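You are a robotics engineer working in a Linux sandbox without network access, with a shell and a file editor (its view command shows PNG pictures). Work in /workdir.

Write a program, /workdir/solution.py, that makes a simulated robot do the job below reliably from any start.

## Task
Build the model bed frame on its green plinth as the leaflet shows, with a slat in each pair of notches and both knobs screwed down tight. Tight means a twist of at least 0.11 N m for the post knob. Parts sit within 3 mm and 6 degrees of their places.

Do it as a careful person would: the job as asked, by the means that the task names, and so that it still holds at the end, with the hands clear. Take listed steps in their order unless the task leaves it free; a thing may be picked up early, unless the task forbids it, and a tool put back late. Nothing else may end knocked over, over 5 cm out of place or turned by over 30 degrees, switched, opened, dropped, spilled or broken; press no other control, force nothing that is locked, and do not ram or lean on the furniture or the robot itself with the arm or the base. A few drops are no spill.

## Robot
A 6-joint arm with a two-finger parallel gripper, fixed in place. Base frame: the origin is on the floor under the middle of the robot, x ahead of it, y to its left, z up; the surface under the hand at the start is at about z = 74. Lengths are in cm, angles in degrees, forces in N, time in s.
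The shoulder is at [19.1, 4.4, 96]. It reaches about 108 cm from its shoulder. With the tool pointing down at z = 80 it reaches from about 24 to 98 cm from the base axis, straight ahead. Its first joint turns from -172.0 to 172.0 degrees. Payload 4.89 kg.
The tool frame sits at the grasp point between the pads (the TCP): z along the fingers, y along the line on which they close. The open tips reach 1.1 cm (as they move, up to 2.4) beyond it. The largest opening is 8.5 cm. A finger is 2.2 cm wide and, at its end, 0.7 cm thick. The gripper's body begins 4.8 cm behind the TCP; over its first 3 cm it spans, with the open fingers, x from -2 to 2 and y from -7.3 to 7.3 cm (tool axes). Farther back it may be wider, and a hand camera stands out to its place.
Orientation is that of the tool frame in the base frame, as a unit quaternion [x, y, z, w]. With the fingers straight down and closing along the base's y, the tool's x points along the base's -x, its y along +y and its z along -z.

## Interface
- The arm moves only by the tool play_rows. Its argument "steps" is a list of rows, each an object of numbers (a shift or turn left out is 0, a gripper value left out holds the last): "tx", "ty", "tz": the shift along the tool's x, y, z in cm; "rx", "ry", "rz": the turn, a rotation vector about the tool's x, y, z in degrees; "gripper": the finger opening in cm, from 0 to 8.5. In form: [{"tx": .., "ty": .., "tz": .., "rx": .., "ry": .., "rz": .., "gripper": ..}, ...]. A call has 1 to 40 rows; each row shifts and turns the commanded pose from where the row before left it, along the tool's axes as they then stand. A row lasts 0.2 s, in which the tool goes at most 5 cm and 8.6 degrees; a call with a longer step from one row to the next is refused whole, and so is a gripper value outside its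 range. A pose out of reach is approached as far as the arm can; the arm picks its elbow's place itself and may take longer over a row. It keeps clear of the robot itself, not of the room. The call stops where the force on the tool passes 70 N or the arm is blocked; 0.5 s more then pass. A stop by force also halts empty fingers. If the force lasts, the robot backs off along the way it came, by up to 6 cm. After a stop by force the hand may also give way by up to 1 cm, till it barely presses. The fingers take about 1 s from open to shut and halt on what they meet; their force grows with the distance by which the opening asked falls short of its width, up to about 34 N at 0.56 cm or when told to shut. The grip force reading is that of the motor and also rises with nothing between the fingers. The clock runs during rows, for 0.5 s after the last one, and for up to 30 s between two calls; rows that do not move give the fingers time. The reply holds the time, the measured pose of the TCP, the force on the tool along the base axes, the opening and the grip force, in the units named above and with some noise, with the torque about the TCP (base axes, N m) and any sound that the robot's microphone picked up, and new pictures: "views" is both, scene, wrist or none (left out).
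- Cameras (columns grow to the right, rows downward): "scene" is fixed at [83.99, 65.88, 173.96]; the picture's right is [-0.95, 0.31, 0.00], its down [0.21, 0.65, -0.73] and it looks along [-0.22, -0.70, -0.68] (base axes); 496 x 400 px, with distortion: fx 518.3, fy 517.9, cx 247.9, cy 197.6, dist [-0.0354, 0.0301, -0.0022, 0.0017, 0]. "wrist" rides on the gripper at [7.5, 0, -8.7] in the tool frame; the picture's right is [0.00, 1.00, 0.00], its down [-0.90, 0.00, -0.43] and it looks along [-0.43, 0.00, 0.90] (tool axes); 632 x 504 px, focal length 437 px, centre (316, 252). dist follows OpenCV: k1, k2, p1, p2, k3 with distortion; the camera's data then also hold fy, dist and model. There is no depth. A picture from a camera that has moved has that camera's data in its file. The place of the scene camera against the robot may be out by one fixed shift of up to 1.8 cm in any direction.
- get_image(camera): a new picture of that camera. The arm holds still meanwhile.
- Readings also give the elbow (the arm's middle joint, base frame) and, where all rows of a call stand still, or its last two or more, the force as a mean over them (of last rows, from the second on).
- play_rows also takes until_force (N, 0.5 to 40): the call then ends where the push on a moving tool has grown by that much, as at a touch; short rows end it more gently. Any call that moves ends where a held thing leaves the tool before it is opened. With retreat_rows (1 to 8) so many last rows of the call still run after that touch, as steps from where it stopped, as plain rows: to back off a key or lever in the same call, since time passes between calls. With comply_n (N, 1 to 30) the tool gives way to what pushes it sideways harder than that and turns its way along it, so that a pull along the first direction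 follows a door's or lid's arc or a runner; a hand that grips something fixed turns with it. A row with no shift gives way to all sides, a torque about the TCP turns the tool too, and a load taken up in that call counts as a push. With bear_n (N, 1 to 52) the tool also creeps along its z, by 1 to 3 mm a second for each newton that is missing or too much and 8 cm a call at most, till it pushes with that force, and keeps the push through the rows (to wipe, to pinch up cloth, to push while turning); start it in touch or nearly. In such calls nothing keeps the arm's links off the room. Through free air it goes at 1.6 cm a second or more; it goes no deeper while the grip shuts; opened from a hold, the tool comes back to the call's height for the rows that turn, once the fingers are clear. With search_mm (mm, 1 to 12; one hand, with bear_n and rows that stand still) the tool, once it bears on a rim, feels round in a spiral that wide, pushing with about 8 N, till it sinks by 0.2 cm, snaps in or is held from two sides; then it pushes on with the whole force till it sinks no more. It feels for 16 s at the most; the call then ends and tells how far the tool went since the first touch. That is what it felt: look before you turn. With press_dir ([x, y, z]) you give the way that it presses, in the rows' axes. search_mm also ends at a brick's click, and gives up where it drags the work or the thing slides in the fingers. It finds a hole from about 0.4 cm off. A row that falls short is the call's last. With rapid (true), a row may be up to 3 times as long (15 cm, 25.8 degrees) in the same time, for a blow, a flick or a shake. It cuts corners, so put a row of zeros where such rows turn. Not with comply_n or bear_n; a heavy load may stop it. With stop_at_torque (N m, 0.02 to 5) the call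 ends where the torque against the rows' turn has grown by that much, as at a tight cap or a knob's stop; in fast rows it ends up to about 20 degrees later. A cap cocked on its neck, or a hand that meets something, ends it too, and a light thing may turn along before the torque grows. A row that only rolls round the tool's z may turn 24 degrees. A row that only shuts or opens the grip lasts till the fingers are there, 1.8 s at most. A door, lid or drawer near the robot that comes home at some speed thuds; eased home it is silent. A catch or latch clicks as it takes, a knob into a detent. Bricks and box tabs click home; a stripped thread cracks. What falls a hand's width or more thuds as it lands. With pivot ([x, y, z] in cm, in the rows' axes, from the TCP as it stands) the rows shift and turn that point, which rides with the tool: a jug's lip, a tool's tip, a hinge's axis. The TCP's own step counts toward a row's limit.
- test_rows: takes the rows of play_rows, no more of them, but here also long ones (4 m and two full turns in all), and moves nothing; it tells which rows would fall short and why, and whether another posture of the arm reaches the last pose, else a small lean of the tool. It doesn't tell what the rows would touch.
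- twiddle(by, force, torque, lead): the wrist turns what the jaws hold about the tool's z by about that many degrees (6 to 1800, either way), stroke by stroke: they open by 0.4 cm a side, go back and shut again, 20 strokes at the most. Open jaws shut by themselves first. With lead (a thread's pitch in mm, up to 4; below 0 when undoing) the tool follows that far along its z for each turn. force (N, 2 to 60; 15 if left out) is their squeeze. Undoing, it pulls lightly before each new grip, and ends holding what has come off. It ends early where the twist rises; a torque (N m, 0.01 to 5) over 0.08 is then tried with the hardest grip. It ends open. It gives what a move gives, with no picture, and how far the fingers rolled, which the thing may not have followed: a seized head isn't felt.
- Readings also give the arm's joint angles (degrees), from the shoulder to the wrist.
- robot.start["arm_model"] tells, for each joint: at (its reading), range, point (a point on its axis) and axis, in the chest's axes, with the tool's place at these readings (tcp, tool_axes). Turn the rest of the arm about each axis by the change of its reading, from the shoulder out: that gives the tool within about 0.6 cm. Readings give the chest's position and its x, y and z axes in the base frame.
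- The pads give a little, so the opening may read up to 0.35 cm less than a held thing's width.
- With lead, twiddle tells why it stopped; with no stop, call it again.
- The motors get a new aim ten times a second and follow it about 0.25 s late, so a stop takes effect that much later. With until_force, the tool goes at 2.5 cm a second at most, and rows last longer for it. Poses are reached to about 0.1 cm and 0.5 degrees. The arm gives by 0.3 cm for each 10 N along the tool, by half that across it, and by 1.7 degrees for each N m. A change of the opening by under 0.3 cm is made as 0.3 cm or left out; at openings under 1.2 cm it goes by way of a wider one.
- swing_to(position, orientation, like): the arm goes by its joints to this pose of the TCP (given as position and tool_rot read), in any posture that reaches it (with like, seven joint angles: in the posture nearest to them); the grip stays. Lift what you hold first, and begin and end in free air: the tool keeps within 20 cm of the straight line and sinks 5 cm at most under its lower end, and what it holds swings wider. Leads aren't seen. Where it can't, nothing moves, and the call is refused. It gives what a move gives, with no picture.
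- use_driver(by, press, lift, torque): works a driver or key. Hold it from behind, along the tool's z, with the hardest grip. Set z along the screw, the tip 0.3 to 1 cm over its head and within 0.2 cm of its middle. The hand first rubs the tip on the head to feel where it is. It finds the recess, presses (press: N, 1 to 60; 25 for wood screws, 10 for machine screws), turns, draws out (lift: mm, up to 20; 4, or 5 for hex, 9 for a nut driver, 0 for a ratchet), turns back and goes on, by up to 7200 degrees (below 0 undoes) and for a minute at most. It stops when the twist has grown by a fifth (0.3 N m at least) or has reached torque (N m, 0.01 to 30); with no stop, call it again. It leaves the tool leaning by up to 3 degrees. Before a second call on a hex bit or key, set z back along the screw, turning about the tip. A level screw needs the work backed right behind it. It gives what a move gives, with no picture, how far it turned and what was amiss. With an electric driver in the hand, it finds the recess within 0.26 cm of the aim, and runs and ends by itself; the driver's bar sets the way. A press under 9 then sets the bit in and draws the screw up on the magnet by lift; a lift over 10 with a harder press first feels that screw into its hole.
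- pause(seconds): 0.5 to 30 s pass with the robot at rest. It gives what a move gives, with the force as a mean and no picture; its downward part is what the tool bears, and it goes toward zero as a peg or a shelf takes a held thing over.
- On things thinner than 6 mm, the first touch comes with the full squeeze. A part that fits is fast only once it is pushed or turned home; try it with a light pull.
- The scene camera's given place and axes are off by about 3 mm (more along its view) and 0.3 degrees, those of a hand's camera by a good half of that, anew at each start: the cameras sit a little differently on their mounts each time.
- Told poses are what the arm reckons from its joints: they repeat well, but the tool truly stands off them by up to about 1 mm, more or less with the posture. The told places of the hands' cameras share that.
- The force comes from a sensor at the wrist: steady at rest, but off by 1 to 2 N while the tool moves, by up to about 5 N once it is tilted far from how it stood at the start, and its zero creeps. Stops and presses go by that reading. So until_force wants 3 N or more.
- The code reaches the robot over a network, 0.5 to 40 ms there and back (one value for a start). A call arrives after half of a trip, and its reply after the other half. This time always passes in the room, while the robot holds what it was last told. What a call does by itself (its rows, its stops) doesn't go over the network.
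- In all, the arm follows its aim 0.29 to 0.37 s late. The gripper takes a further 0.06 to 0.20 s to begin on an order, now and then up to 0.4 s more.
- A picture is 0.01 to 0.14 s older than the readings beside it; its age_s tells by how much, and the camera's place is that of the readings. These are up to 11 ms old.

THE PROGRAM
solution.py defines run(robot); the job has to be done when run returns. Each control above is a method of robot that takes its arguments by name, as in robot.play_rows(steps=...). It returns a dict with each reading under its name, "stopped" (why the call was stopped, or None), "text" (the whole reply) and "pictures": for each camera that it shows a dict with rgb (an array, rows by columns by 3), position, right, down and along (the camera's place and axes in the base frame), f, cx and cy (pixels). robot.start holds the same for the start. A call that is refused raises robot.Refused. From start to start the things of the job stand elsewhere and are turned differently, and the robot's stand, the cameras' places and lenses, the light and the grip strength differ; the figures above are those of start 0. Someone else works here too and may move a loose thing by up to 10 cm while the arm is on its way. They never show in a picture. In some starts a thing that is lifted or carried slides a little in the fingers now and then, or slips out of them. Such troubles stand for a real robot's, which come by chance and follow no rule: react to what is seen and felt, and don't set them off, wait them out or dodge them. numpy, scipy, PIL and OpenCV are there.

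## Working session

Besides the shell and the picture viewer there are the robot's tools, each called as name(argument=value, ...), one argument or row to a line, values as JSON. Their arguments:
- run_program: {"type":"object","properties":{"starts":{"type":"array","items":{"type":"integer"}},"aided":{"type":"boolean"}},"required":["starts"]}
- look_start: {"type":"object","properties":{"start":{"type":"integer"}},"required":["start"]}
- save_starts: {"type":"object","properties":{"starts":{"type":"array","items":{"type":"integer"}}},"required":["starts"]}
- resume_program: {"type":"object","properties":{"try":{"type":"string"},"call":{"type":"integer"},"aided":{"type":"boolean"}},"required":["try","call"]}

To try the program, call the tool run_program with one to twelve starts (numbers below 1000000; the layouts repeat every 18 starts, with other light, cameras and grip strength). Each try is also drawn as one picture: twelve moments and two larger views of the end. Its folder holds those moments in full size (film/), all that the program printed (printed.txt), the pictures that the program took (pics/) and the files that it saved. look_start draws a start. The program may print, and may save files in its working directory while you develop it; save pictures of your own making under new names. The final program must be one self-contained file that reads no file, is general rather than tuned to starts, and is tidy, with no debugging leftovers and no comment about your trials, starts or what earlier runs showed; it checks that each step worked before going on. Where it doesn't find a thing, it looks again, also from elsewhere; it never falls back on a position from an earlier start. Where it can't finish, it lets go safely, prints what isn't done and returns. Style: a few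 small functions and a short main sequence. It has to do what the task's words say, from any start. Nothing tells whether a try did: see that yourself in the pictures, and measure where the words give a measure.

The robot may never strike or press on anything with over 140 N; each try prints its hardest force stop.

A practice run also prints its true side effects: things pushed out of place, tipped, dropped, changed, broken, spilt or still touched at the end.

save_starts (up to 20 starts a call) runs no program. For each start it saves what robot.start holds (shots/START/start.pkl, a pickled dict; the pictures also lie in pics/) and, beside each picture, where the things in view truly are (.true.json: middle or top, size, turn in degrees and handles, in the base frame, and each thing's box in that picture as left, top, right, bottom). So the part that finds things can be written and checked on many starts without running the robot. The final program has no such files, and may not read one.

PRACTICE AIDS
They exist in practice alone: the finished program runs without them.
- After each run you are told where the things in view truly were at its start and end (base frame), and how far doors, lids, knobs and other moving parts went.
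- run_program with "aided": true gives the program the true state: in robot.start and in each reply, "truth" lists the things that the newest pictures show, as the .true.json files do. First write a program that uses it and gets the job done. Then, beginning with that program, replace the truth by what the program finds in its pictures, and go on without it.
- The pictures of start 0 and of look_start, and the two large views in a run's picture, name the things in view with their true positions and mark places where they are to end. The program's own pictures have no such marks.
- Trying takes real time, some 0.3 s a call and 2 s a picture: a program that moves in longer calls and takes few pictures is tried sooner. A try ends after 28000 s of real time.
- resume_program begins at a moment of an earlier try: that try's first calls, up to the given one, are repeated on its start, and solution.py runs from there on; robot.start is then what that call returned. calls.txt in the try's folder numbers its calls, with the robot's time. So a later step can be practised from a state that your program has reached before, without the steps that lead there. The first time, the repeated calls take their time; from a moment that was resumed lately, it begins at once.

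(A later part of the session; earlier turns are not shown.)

View /workdir/runs/022_start61/film.png

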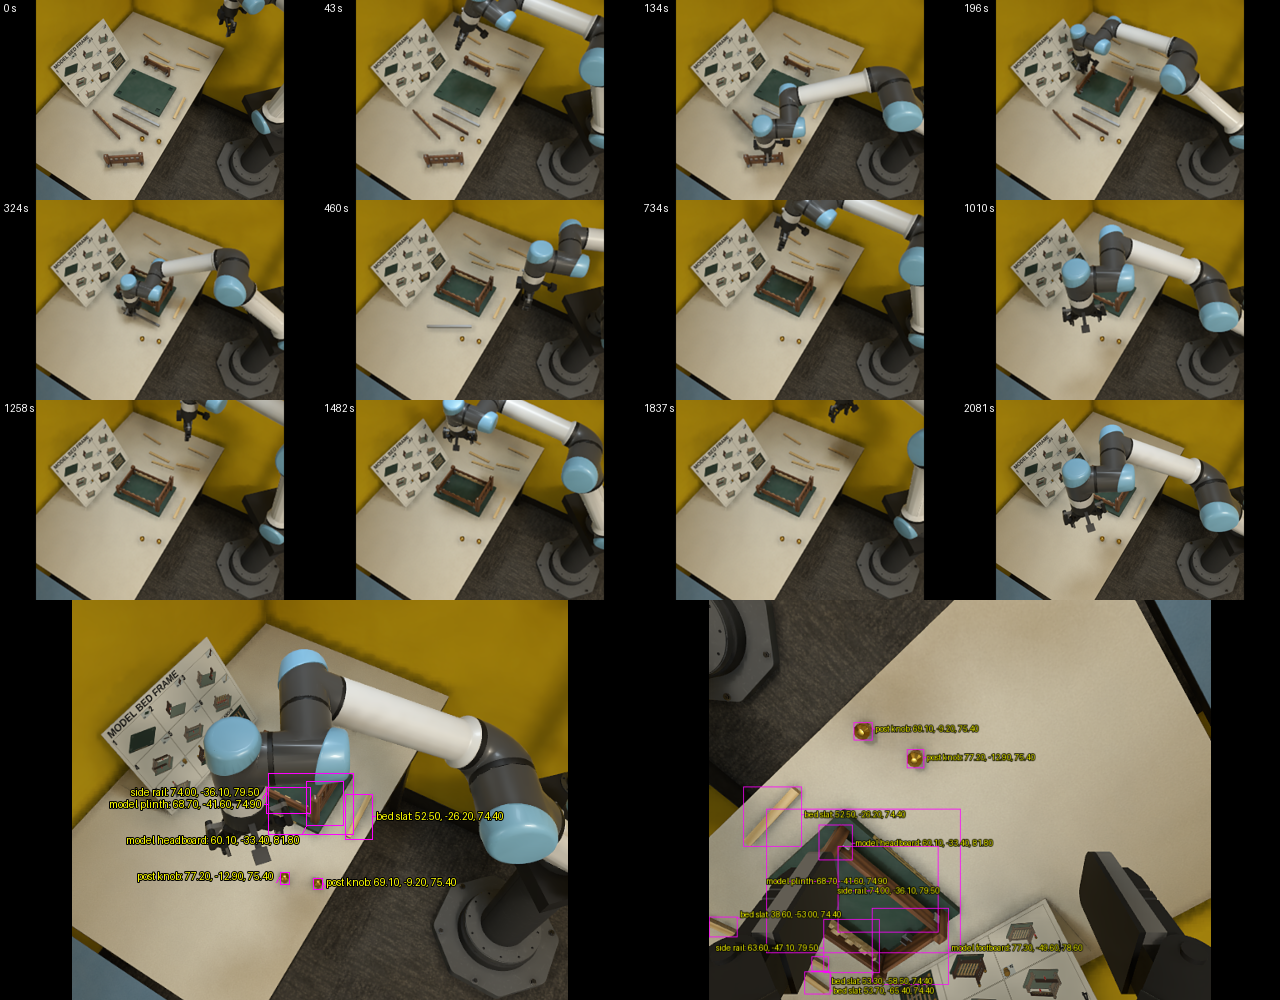

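```bash
cd /workdir; ls; ls dev; wc -l dev/*.py; cat dev/mk.sh; cat dev/a_geom.py dev/b_shapes.py
```

```text
__pycache__
data
dev
old
pics
py
runs
shots
solution.py
start0
tmp
a_geom.py
b_shapes.py
c_arm.py
d_edges.py
e_find.py
ed.py
f_plan.py
g_hand.py
h_main.py
mk.sh
rl.py
sum.sh
util.py
y_survey.py
z_dev.py
   66 dev/a_geom.py
  137 dev/b_shapes.py
  102 dev/c_arm.py
  158 dev/d_edges.py
  122 dev/e_find.py
    4 dev/ed.py
   84 dev/f_plan.py
  313 dev/g_hand.py
   33 dev/h_main.py
   49 dev/rl.py
   28 dev/util.py
    6 dev/y_survey.py
   64 dev/z_dev.py
 1166 total
cd /workdir; cat dev/[a-h]_*.py "$@" > solution.py; python -m py_compile solution.py && wc -l solution.py
"""Builds the model bed frame on its plinth: headboard, footboard, rails, beam, slats, knobs.

Every thing is a small model made of boxes. Colour finds it roughly in the hand camera's pictures,
its edges then fix it closely: on the table, in the fingers and on the bed. Lengths are in cm.
"""
from collections import Counter, namedtuple
from contextlib import suppress
from functools import cached_property, lru_cache, partial
from itertools import product

import cv2
import numpy as np
from numpy.linalg import inv, norm
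from scipy.spatial.transform import Rotation

TABLE = 74.0
X, Y, Z = np.eye(3)
SIDES = (-1, 1)


class Trouble(Exception):
    """A step did not work."""


# ------------------------------------------------------------------ poses

def pose(shift=(0, 0, 0), turn=(0, 0, 0)):
    """A 4x4 pose from a shift and a rotation vector in degrees."""
    T = np.eye(4)
    T[:3] = np.c_[Rotation.from_rotvec(np.array(turn, float), degrees=True).as_matrix(), shift]
    return T


def frame(origin, x, z):
    return np.vstack([np.c_[x, np.cross(z, x), z, origin], [0, 0, 0, 1]])


def turn_of(T):
    return Rotation.from_matrix(T[:3, :3]).as_rotvec(degrees=True)


def apply(T, points):
    return points @ T[:3, :3].T + T[:3, 3]


def unit(v):
    return v / norm(v, axis=-1, keepdims=True)


def heading(degrees):
    return pose(turn=degrees * Z)[:3, 0]


def bearing(v):
    return np.degrees(np.arctan2(v[1], v[0]))


def raised(T, height):
    return pose(height * Z) @ T


def pointing_down(position, yaw):
    """The tool pointing down, with its camera looking toward the given heading."""
    return frame(position, -heading(yaw), -Z)


# ------------------------------------------------------------------ shapes

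def box(x, y, z):
    """A box from its three ranges; a single number stands for that much to either side of zero."""
    return np.sort([r if np.ndim(r) else (-r, r) for r in (x, y, z)]).T.astype(float)


def around(middle, half):
    return middle - half, middle + half


def gaps(boxes, points):
    """Each point's distance from the nearest box, below zero inside one."""
    beyond = np.maximum(boxes[:, 0] - points[:, None], points[:, None] - boxes[:, 1])
    return (norm(np.maximum(beyond, 0), axis=2) + np.minimum(beyond.max(2), 0)).min(1)


def hidden(boxes, eye, points):
    """Whether a box stands between each point and the eye."""
    rays = (eye - points + 1e-9)[:, None]
    a, b = (boxes[:, 0] + 0.02 - points[:, None]) / rays, (boxes[:, 1] - 0.02 - points[:, None]) / rays
    return (np.minimum(a, b).max(2).clip(0) < np.maximum(a, b).min(2).clip(max=1)).any(1)


def skin(boxes, spacing=1.2):
    """Points all over the faces of some boxes."""
    points = []
    for low, high in boxes:
        grid = np.array(list(product(*[np.linspace(a, b, int((b - a) / spacing) + 2) for a, b in zip(low, high)])))
        points.append(grid[((grid == low) | (grid == high)).any(1)])
    return np.vstack(points)


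def box_edges(boxes, spacing=0.3):
    """Points on the outer edges of a body made of boxes, each with the directions along and out of its edge."""
    edges = []
    for (low, high), axis, corner in product(boxes, range(3), product((0, 1), repeat=2)):
        count = max(1, int((high - low)[axis] / spacing))
        along, u, v = np.roll(np.eye(3), -axis, axis=0)
        points = low + (high - low) * (np.outer(np.arange(0.5, count) / count, along) + corner @ np.array([u, v]))
        quarters = np.array([i * u + j * v for i, j in product(SIDES, SIDES)])
        filled = np.array([gaps(boxes, points + 0.02 * quarter) < 0 for quarter in quarters]).T
        edges += [(point, along, -unit(flags @ quarters)) for point, flags in zip(points, filled) if sum(flags) == 1]
    return edges


def ring(radius, height, facing):
    return [(radius * heading(a) + height * Z, heading(a + 90), unit(heading(a) + facing * Z))
            for a in range(0, 360, 12)]


def board(height, *panels):
    """Two posts with panels between them, and three brackets on the +y side."""
    boxes = [*panels, box(0.66, (0.4, 2), (2.3, 2.6))]
    for side in SIDES:
        boxes += [box(around(8 * side, 1), 1, (0, height)), box(around(8 * side, 0.46), (1, 2.4), (2.7, 3)),
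                  box((0.66 * side, 0.91 * side), (0.4, 2), (2.3, 3.7))]
        boxes += [box(around(8 * side + 0.59 * wall, 0.13), (1, 2.4), (2.7, 4.6)) for wall in SIDES]
    return boxes


def stripes(*limits):
    return zip(limits[::2], limits[1::2])


def sheet(z):
    """How far back the leaflet's leaning sheet is at that height."""
    return 0.577 * z - 9.9


NOTCHES = 3.4 * (np.arange(6) - 2.5)
BOXES = {name: np.array(boxes) for name, boxes in {
    "plinth": [box(15, 10.8, (0, 1))]
    + [box(x, 10.8, (1, 1.8)) for x in stripes(-15, -13.56, -11.44, 11.44, 13.56, 15)]
    + [box(around(12.5 * end, 1.06), y, (1, 1.8))
       for end in SIDES for y in stripes(-10.8, -9.06, -6.94, 6.94, 9.06, 10.8)],
    "headboard": board(12.5, box(7, 0.4, (2.2, 6.2)), box(7, 0.4, (10, 11.8)),
                       *[box(around(2.4 * k, 0.5), 0.27, (6.2, 10)) for k in range(-2, 3)],
                       *[box(around(8 * side, 0.25), 0.25, (12.5, 13.6)) for side in SIDES]),
    "footboard": board(7.2, box(7, 0.4, (2.2, 6.8))),
    "rail": [box(11.4, 0.4, (0, 3)), box(10, (0.4, 1.3), (0, 1.2))]
    + [box(x, (0.4, 1.3), (1.2, 1.8)) for x in stripes(-10, *np.ravel([around(n, 0.86) for n in NOTCHES]), 10)],
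    "beam": [box(12, 0.6, (0, 1.6))],
    "slat": [box(7.5, 0.8, (0, 0.9))],
    "knob": [box(0.7, 0.7, (0, 1.25)), box(1.1, 0.5, (1.25, 2.3)), box(0.5, 1.1, (1.25, 2.3)),
             box(0.86, 0.86, (1.25, 2.3)), box(0.35, 0.35, (2.3, 2.9))],
    "leaflet": [box(21, (sheet(z), 9.7), (z, z + 2.05)) for z in np.arange(13) * 2.05],
}.items()}
EDGES = {name: np.array(box_edges(boxes)) for name, boxes in BOXES.items()}
# The shiny parts show other lines: the beam the rim of its flat top, a knob its rings.
EDGES["beam"] = np.array([(point, along, 0 * out) for point, along, out
                          in box_edges(np.array([box(11.91, 0.555, (0, 1.6))]), 0.2) if out[2] > 0.5])
EDGES["knob"] = np.array(ring(1.06, 0.3, 1) + ring(1.24, 1.14, -1) + ring(1.2, 2.35, 1) + ring(0.5, 2.92, 1))


def hand_boxes(opening):
    """The gripper, its linkage and its camera, in the tool frame."""
    half, tip = opening / 2, 2.4 - 1.3 * (opening / 8.5) ** 3
    boxes = [box(2, 3.8, (-9, -4.8)), box(3.8, 3.8, (-20, -9)),
             box((5.5, 10.3), 2.5, (-12.5, -7.8)), box((-5.4, -3), 2.2, (-13, -7.7))]
    for side in SIDES:
        boxes += [box(1.1, (side * half, side * (half + thick)), (tip - back, tip - front))
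                  for thick, front, back in ((0.7, 0, 1), (1.05, 1, 2), (1.4, 2, 3.8))]
        boxes += [box(2, (side * half, side * min(half + 2.9 + 0.55 * k, 7.3)), around(tip - 4.3 - k, 0.5))
                  for k in range(7)]
    return np.array(boxes)


@lru_cache
def hand_skin(opening):
    """Points all over the hand, with a margin everywhere but at the pads."""
    boxes = hand_boxes(opening)
    boxes[boxes[:, 1, 2] < -1] += [[-0.25], [0.25]]
    points = skin(boxes)
    return points[gaps(boxes, points) > -0.01]


class Thing:
    def __init__(self, name, where):
        self.name, self.pose, self.boxes, self.place = name, where, BOXES[name], np.eye(4)
        self.hull = np.array([self.boxes[:, 0].min(0), self.boxes[:, 1].max(0)])[..., None]

    @property
    def position(self):
        return self.pose[:3, 3]


def clearance(points, things, least):
    """How near the points come to the things, if that is less than the given distance."""
    for thing in things:
        local = thing.pose[:3, :3].T @ points.T - (thing.position @ thing.pose[:3, :3])[:, None]
        near = local.T[((local > thing.hull[0] - least) & (local < thing.hull[1] + least)).all(0)]
        if len(near) and least > -0.3:
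            least = min(least, gaps(thing.boxes, near).min())
    return least
```

```bash
cd /workdir; cat dev/c_arm.py dev/d_edges.py dev/e_find.py
```

```text
# ------------------------------------------------------------------ the arm

BASE, SIDE_STEP, HAND, WRIST, HOUSING, ARM, REACH = np.array([6.0, 0, 96]), 13.4, 24.2, 10.0, 6.0, 81.7, 109
MOUNT = frame([7.5, 0, -8.76], Y, unit(np.array([-0.4313, 0, 0.9022])))


def wrist(position, z):
    """The middles of the wrist's three housings, and the tool's x when the last joint reads zero."""
    last = position - HAND * z
    swing = bearing(last - BASE) - np.degrees(np.arcsin(SIDE_STEP / norm((last - BASE)[:2])))
    left = heading(swing + 90)
    back = unit(np.cross(left, z))
    return np.array([last, last + WRIST * back, last + WRIST * back - SIDE_STEP * left]), back


def roll_of(T):
    back = wrist(T[:3, 3], T[:3, 2])[1]
    return np.degrees(np.arctan2(-back @ T[:3, 1], back @ T[:3, 0]))


def stretch(T):
    return norm(wrist(T[:3, 3], T[:3, 2])[0][2] - BASE)


def reachable(T):
    return 28 < stretch(T) < ARM - 0.25 and abs(roll_of(T)) < 172


def drawn_in(T):
    """The pose, shifted toward the robot as far as it takes to be within reach."""
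    while stretch(T) > ARM - 0.5:
        T = pose(-0.3 * heading(bearing(T[:3, 3] - BASE))) @ T
    return T


def room_for(T, opening, things):
    """The gap, up to 2.5 cm, that the hand, the wrist and the forearm leave to the things."""
    housings = wrist(T[:3, 3], T[:3, 2])[0]
    spine = np.vstack([np.linspace(a, b, 6) for a, b in zip(housings, [*housings[1:], (housings[2] + BASE) / 2])])
    return clearance(apply(T, hand_skin(opening)), things, clearance(spine, things, HOUSING + 2.5) - HOUSING)


def overhang(T, points, walls):
    """How far the wrist, or some points that ride with the tool, go beyond each of the walls."""
    housings = wrist(T[:3, 3], T[:3, 2])[0]
    return np.vstack([beyond(walls, housings) + HOUSING, beyond(walls, apply(T, points))]).max(0).clip(0)


def between(A, B, step=4.0):
    """Poses along the straight way from A to B, the last joint keeping within its range."""
    a, b = roll_of(A), np.clip(roll_of(B), -173, 173)
    lean = np.degrees(np.arccos(np.clip(A[:3, 2] @ B[:3, 2], -1, 1)))
    shift = norm(B[:3, 3] - A[:3, 3])
    count = int(max(shift / step, (abs(b - a) + lean + shift) / 6)) + 1
    way = []
    for share in np.arange(1, count + 1) / count:
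        mixed = A + share * (B - A)
        position, z = mixed[:3, 3], unit(mixed[:3, 2])
        way.append(frame(position, wrist(position, z)[1], z) @ pose(turn=(a + share * (b - a)) * Z))
    return way


def through(poses, step):
    return [T for A, B in zip(poses, poses[1:]) for T in between(A, B, step)]


class Arm:
    def __init__(self, robot):
        self.robot, self.mount = robot, MOUNT
        self.read(robot.start)

    def read(self, reply):
        self.reply, self.width = reply, reply["grip_width"]
        self.tool = pose(reply["position"], Rotation.from_quat(reply["tool_rot"]).as_rotvec(degrees=True))
        return reply["stopped"]

    def follow(self, way, **options):
        """Plays one row for each pose; returns why the arm was stopped, if it was."""
        steps = [inv(A) @ B for A, B in zip([self.tool] + way, way)]
        rows = [dict(zip(("tx", "ty", "tz", "rx", "ry", "rz"), map(float, [*T[:3, 3], *turn_of(T)]))) for T in steps]
        for first in range(0, len(rows), 40):
            if self.read(self.robot.play_rows(steps=rows[first:first + 40], **options)):
                return self.reply["stopped"]
        return None

    def settle(self, goal):
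        """The arm's aim moves in steps of 0.1 cm and half a degree: takes the nearest one."""
        for _ in range(2):
            shift = np.round((goal - self.tool)[:3, 3] / 0.1) * 0.1
            turn = np.round(turn_of(goal @ inv(self.tool)) / 0.5) * 0.5
            if shift[:2].any() or turn.any():
                aim = pose(turn=turn) @ self.tool
                aim[:3, 3] = self.tool[:3, 3] + shift
                self.follow([aim])

    def grip(self, opening):
        self.read(self.robot.play_rows(steps=[{"gripper": float(opening)}]))

    def look(self):
        return View(self.robot.get_image(camera="wrist")["pictures"]["wrist"], self)


# ------------------------------------------------------------------ fixing things by their edges

ROUNDING = 0.09
# How far a thing may be from where it is thought to be: along and about its x, y and z.
SPOTTED, ROUGHLY, ASKEW = (2.2, 1, 0, 0, 0, 4), (0.8, 0.8, 0, 0, 0, 4), (0.8, 0.8, 1, 8, 8, 4)
AS_GRIPPED, SLID = (0.3, 0.1, 0, 0, 0, 0.5), (1.5, 0.15, 1.5, 0, 8, 1)
WHOLE_BED, SEATED = (0.4, 0.4, 0.15, 0.2, 0.2, 1.5), (0.12, 0.12, 0, 0, 0, 0.5)
Edges = namedtuple("Edges", "points slopes weights contrast")


class View:
    """A picture of the hand camera, with the hand's pose as it was taken."""

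    def __init__(self, picture, arm):
        self.arm, self.hand = arm, hand_boxes(arm.width)[4:] + [[-0.15], [0.15]]
        self.rgb = cv2.GaussianBlur(picture["rgb"].astype(np.float32), (0, 0), 0.7)
        self.f, self.centre = picture["f"], np.array([picture["cx"], picture["cy"]]) - 0.5
        self.tool = frame(picture["position"], picture["right"], picture["along"]) @ inv(MOUNT)
        self.tool[:3, 3] = arm.tool[:3, 3]

    @property
    def camera(self):
        return self.tool @ self.arm.mount

    @cached_property
    def shades(self):
        return shades_of(self)

    def project(self, points):
        seen = apply(inv(self.camera), points)
        return self.centre + self.f * seen[..., :2] / seen[..., 2:].clip(0.5)

    def sees(self, points, things):
        """Whether each point lies in the picture, hidden by neither a thing nor the fingers."""
        pixels, eye = self.project(points), self.camera[:3, 3]
        clear = ((pixels > 4) & (pixels < np.array(self.rgb.shape[1::-1]) - 5)).all(1)
        for boxes, where in [(self.hand, self.tool)] + [(thing.boxes, thing.pose) for thing in things]:
            clear[clear] = ~hidden(boxes, apply(inv(where), eye), apply(inv(where), points[clear]))
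        return clear

    def contrast(self, pixels, tangents, reach):
        """The change of colour along a line across each edge point, in steps of half a pixel."""
        lines = pixels[:, None] + np.arange(-reach - 0.5, reach + 0.6, 0.5)[:, None] * across(tangents)[:, None]
        colours = np.zeros(lines.shape[:2] + (3,))
        for offset in (-1.5, 0, 1.5) if len(pixels) else ():
            spots = (lines + offset * tangents[:, None]).astype(np.float32)
            colours += cv2.remap(self.rgb, spots, None, cv2.INTER_CUBIC, borderMode=cv2.BORDER_REPLICATE) / 3
        return norm(colours[:, 2:] - colours[:, :-2], axis=2)

    def edges(self, group, things, reach):
        """The group's visible edge points, with their shift across the edge in pixels for each cm they move.
        A rounded edge shows where the line of sight grazes it; edges within the outline count for less."""
        edges = np.vstack([EDGES[thing.name] @ thing.pose[:3, :3].T + np.outer(X, thing.position) for thing in group])
        points, along, out = edges[self.sees(edges[:, 0], things)].transpose(1, 0, 2)
        side = unit(np.cross(along, points - self.camera[:3, 3]))
        grazing = (side * out).sum(1)[:, None]
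        outline = abs(grazing) > 0.707
        points = points + ROUNDING * (np.where(outline, np.sign(grazing) * side, out) - 1.414 * out)
        pixels = self.project(points)
        tangents, *slopes = (100 * (self.project(points + 0.01 * way) - pixels) + 1e-9 for way in (along, X, Y, Z))
        weights = np.where(outline, 1, (0.6 - abs(grazing)).clip(0))[:, 0] * norm(tangents, axis=1).clip(0, 20) / 20
        slopes = (np.array(slopes) * across(unit(tangents))).sum(2).T
        return Edges(points, slopes, weights, self.contrast(pixels, unit(tangents), reach))


def across(tangents):
    return tangents[:, ::-1] * (1, -1)


def joined(found):
    return Edges(*map(np.concatenate, zip(*found)))


def levers(where, edges):
    """Pixel shifts of edge points for each cm and degree that they move in the given frame."""
    slopes = edges.slopes @ where[:3, :3]
    return np.hstack([slopes, np.radians(np.cross(apply(inv(where), edges.points), slopes))])


def nearest_edges(contrast):
    """How many pixels off its line's middle each point's edge lies, and how distinct it is."""
    offsets = (np.arange(contrast.shape[1]) - contrast.shape[1] // 2)[1:-1] / 2
    before, here, after = contrast[:, :-2], contrast[:, 1:-1], contrast[:, 2:]
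    peaks = here * (here > before) * (here >= after)
    best = np.arange(len(here)), (peaks * np.exp(-(offsets / offsets[-1]) ** 2)).argmax(1)
    fine = 0.25 * (before - after)[best] / (before - 2 * here + after)[best].clip(max=-1e-6)
    return offsets[best[1]] + fine.clip(-0.25, 0.25), np.interp(peaks[best], (3, 15), (0, 1))


def solve(J, edges, spread, moved, tolerance):
    """The small move that best lays the points on their nearest edges, held back by its expected spread;
    and the share of the points that it lays there."""
    offsets, distinct = nearest_edges(edges.contrast)
    step, stiffness = np.zeros(J.shape[1]), 4 / np.square(spread)
    for _ in range(8):
        weights = edges.weights * distinct / (1 + ((J @ step - offsets) / tolerance) ** 2)
        step = np.linalg.solve(J.T @ (J * weights[:, None]) + np.diag(stiffness),
                               J.T @ (weights * offsets) - stiffness * moved)
    return step, np.average((abs(J @ step - offsets) < 1.2) * (distinct > 0.1), weights=edges.weights)


def search(J, edges, spread, moved):
    """The move within the spread that lays most edge points on edges of the picture."""
    some, dice = np.arange(len(J))[::len(J) // 600 + 1], np.random.default_rng(0)
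    strength = edges.weights[:, None] * edges.contrast / (edges.contrast + 10)
    best, last = np.zeros(6), strength.shape[1] - 1
    for share in (1, 0.3, 1, 0.1, 1, 0.3, 0.1):
        tries = best + share * spread * dice.uniform(-1, 1, (1000, 6)) * (dice.random((1000, 6)) < 0.5)
        tries = np.vstack([best, tries.clip(-spread - moved, spread - moved)])
        columns = np.rint(2 * tries @ J[some].T + last / 2).astype(int).clip(0, last)
        best = tries[(strength[some, columns].sum(1) - norm((moved + tries) / spread, axis=1)).argmax()]
    return best


def fit(group, views, things, spread):
    """Moves the group as one body, in its first member's frame, till its edges match the views.
    Returns the share of its visible edges that lie on edges of the pictures."""
    spread, moved, share = np.maximum(spread, 1e-4), np.zeros(6), 0
    for reach in ([60, 30] if spread[:3].max() > 0.15 else []) + [4, 3, 2]:
        edges, anchor = joined(view.edges(group, things, reach) for view in views), group[0].pose
        if edges.weights.sum() < 5:
            return 0
        if reach > 4:
            step = search(levers(anchor, edges), edges, spread, moved)
        else:
            step, share = solve(levers(anchor, edges), edges, spread, moved, reach / 4)
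        moved += step
        for thing in group:
            thing.pose = anchor @ pose(step[:3], step[3:]) @ inv(anchor) @ thing.pose
    return share


def fit_either(part, views, things, near, far, doubt):
    """Fits the part near its pose, or farther off where that matches better by more than the doubt."""
    before = part.pose
    share, close = fit([part], views, things, near), part.pose
    part.pose = before
    if (better := fit([part], views, things, far)) > share + doubt:
        return better
    part.pose = close
    return share


def calibrate(arm, plinth, views):
    """Finds how the camera sits on its mount from views all round the plinth."""
    arm.mount = MOUNT
    spread, moved = np.array([0.1, 0.1, 0.13, 0.015, 0.015, 0.015, 1, 1, 1e-4, 1e-4, 1e-4, 1]), np.zeros(12)
    for reach in (8, 6, 4, 3, 2):
        found = [view.edges([plinth], [plinth], reach) for view in views]
        J = np.vstack([np.hstack([-levers(view.camera, edges), levers(plinth.pose, edges)])
                       for view, edges in zip(views, found)])
        step, share = solve(J, joined(found), spread, moved, reach / 3)
        moved += step
        arm.mount = arm.mount @ pose(step[:3], step[3:6])
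        plinth.pose = plinth.pose @ pose(step[6:9], step[9:])
    return share


# ------------------------------------------------------------------ finding things by their colours

# Red over green, green over blue and brightness as logarithms against the table's, and how much they vary.
SHADES = {
    "table": ((0, 0, -0.1), (0.035, 0.05, 0.3)), "green": ((-0.29, 0.02, -0.75), (0.07, 0.07, 0.3)),
    "walnut": ((0.31, 0.27, -1.1), (0.08, 0.13, 0.5)), "pine": ((0.12, 0.25, -0.25), (0.04, 0.08, 0.3)),
    "steel": ((-0.05, -0.1, 0), (0.035, 0.05, 0.3)), "brass": ((0.27, 1.1, -0.6), (0.1, 0.45, 0.4)),
    "dark": ((0.05, 0.1, -1.7), (0.1, 0.25, 0.4)), "blue": ((-0.22, -0.28, -0.3), (0.07, 0.08, 0.4)),
}
COLOURS = {"plinth": "green", "leaflet": "green walnut pine dark", "headboard": "walnut", "footboard": "walnut",
           "rail": "walnut", "beam": "steel", "slat": "pine", "knob": "brass"}
DRAWINGS = np.array([box(around(x, 3.6), 10, around(z, 2.2)) for x, z in product((-13.5, 0, 13.5), (4.3, 11.7, 19.3))])
CELL, CORNER, CELLS, MARGIN = 0.5, np.array([-10, -120, TABLE + 0.5]), 300, 56


def shades_of(view):
    """How likely each pixel is to show each shade. The table's tint is taken from the pixel's surroundings,
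    and broad brownish patches count as shadows."""
    red, green, blue = np.log(view.rgb + 4).transpose(2, 0, 1)
    tint = np.dstack([red - green, green - blue, green])
    pale = (norm(tint[..., :2] - (0.04, 0.13), axis=2) < 0.2) & (green > np.percentile(green, 90) - 0.6)
    tint -= np.median(tint[pale], 0) if pale.any() else 0
    plain = np.float32(norm(tint / (0.09, 0.16, 0.8), axis=2) < 1)[..., None]
    tint -= cv2.blur(tint * plain, (71, 71)) / (cv2.blur(plain, (71, 71))[..., None] + 0.05)
    shadow = cv2.morphologyEx(cv2.blur(tint[..., 1], (5, 5)), cv2.MORPH_OPEN, np.ones((41, 41)))[..., None]
    tint -= shadow.clip(0) * (shadow < 0.9) * (0.35, 1, -0.8)
    odds = {name: (1 + (((tint - usual) / spread) ** 2).sum(2) / 6) ** -4 for name, (usual, spread) in SHADES.items()}
    total = sum(odds.values())
    return {name: np.float32(odd / total) for name, odd in odds.items()}


def uncovered(view, things):
    """The pixels that show neither the hand nor one of the things."""
    free = np.ones(view.rgb.shape[:2], np.float32)
    for boxes, where in [(view.hand, view.tool)] + [(thing.boxes, thing.pose) for thing in things]:
        for low, high in boxes:
            corners = apply(where, np.array(list(product(*zip(low - 0.15, high + 0.15)))))
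            cv2.fillConvexPoly(free, cv2.convexHull(np.int32(view.project(corners))), 0)
    return free


def evidence(views, colours, known, levels):
    """For each cell of a grid over the table, 1 cm a level: how much the views show the colours there."""
    total = np.zeros((len(levels), CELLS, CELLS, 2), np.float32)
    for view in views:
        free = uncovered(view, known)
        picture = np.dstack([sum(view.shades[name] for name in colours.split()) * free, free])
        lens = np.c_[view.f * X, view.f * Y, [*view.centre, 1]] @ inv(view.camera)[:3]
        for layer, level in zip(total, levels):
            grid = np.vstack([np.c_[CELL * X, CELL * Y, CORNER + level * Z], Z])
            layer += cv2.warpPerspective(picture, lens @ grid, (CELLS, CELLS), flags=cv2.WARP_INVERSE_MAP)
    return total[..., 0] / (total[..., 1] + 0.2)


def table_edges(views, known):
    """The rectangle round the table top, as rows (n, d) for which n . p + d is how far p lies beyond an edge."""
    pale = np.uint8(evidence(views, "table", known, [-0.5])[0] > 0.6)
    patches = cv2.findContours(cv2.morphologyEx(pale, cv2.MORPH_OPEN, np.ones((5, 5))), cv2.RETR_EXTERNAL,
                               cv2.CHAIN_APPROX_SIMPLE)[0]
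    patches = [patch for patch in patches if cv2.contourArea(patch) > 600]
    if not patches:
        raise Trouble("the table isn't in sight")
    corners = CORNER + CELL * cv2.approxPolyDP(cv2.convexHull(np.vstack(patches)), 2, True)[:, 0] @ [X, Y]
    longest = max(corners - np.roll(corners, 1, axis=0), key=norm)
    normals = np.array([heading(bearing(longest) + turn) for turn in (0, 90, 180, 270)])
    return np.c_[normals, -(corners @ normals.T).max(0)]


def beyond(edges, points):
    return points @ edges[:, :3].T + edges[:, 3]


@lru_cache
def template(name):
    """Points within a thing, which count for it if they show its colours, and points round it, which count against."""
    boxes = {"leaflet": DRAWINGS, "rail": BOXES["rail"][:1]}.get(name, BOXES[name])
    low, high = boxes[:, 0].min(0) - 1.3 * (X + Y), boxes[:, 1].max(0) + 1.3 * (X + Y)
    points = np.random.default_rng(0).uniform(low, high, (20000, 3))
    points[:, 2] = np.floor(points[:, 2]) + 0.5
    if name == "leaflet":
        points[:, 1] = sheet(points[:, 2])
    gap = gaps(boxes, points)
    inner, outer = points[gap < -0.05][:120], points[(gap > 0.6) & (gap < 1.3)][:120]
    return np.vstack([inner, outer]), np.r_[np.full(len(inner), 1 / len(inner)), np.full(len(outer), -1 / len(outer))]


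def candidates(name, views, known, height):
    """The few upright poses at that height where the colours fit the thing best, with their scores.
    What lies higher than the table lies on the first known thing, the plinth, which doesn't hide it."""
    points, weights = template(name)
    levels, level_of = np.unique(points[:, 2] - 0.5 + height, return_inverse=True)
    grid = CORNER + CELL * np.indices((CELLS, CELLS)).T @ [X, Y]
    volume = evidence(views, COLOURS[name], known[bool(height):], levels)
    volume = np.pad(volume * (beyond(table_edges(views, []), grid) < -1).all(2), [(0, 0)] + 2 * [(MARGIN, MARGIN)])
    yaws = np.arange(0, {"knob": 1, "plinth": 180, "beam": 180, "slat": 180}.get(name, 360), 4)
    scores = np.zeros((len(yaws), CELLS, CELLS), np.float32)
    for score, yaw in zip(scores, yaws):
        cells = np.rint(apply(pose(turn=yaw * Z), points) / CELL).astype(int) + MARGIN
        for (i, j, _), level, weight in zip(cells, level_of, np.float32(weights)):
            score += weight * volume[level, j:j + CELLS, i:i + CELLS]
    if name in KINDS:
        centre, radius = (known[0].position, 19) if height else (BASE, REACH)
        scores *= norm((grid - centre)[..., :2], axis=2) < radius
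    for _ in range(4):
        k, j, i = np.unravel_index(scores.argmax(), scores.shape)
        yield scores[k, j, i], pose(grid[j, i] + (height - 0.5) * Z, yaws[k] * Z)
        scores[np.cos(np.radians(yaws - yaws[k])) > 0.9, max(j - 4, 0):j + 5, max(i - 4, 0):i + 5] = 0


def find(name, views, known, heights=(0,)):
    """The thing of that name which the views show best besides the known ones, or None."""
    best, merit = None, 0
    for height in heights:
        for score, where in candidates(name, views, known, height) if merit < 1.3 else ():
            thing = Thing(name, where)
            if score > max(0.15, merit - 1):
                share = 1 if name == "leaflet" else fit([thing], views, known + [thing], ASKEW if height else SPOTTED)
                if share > 0.6 and score + share > max(merit, 1):
                    best, merit = thing, score + share
    return best
```

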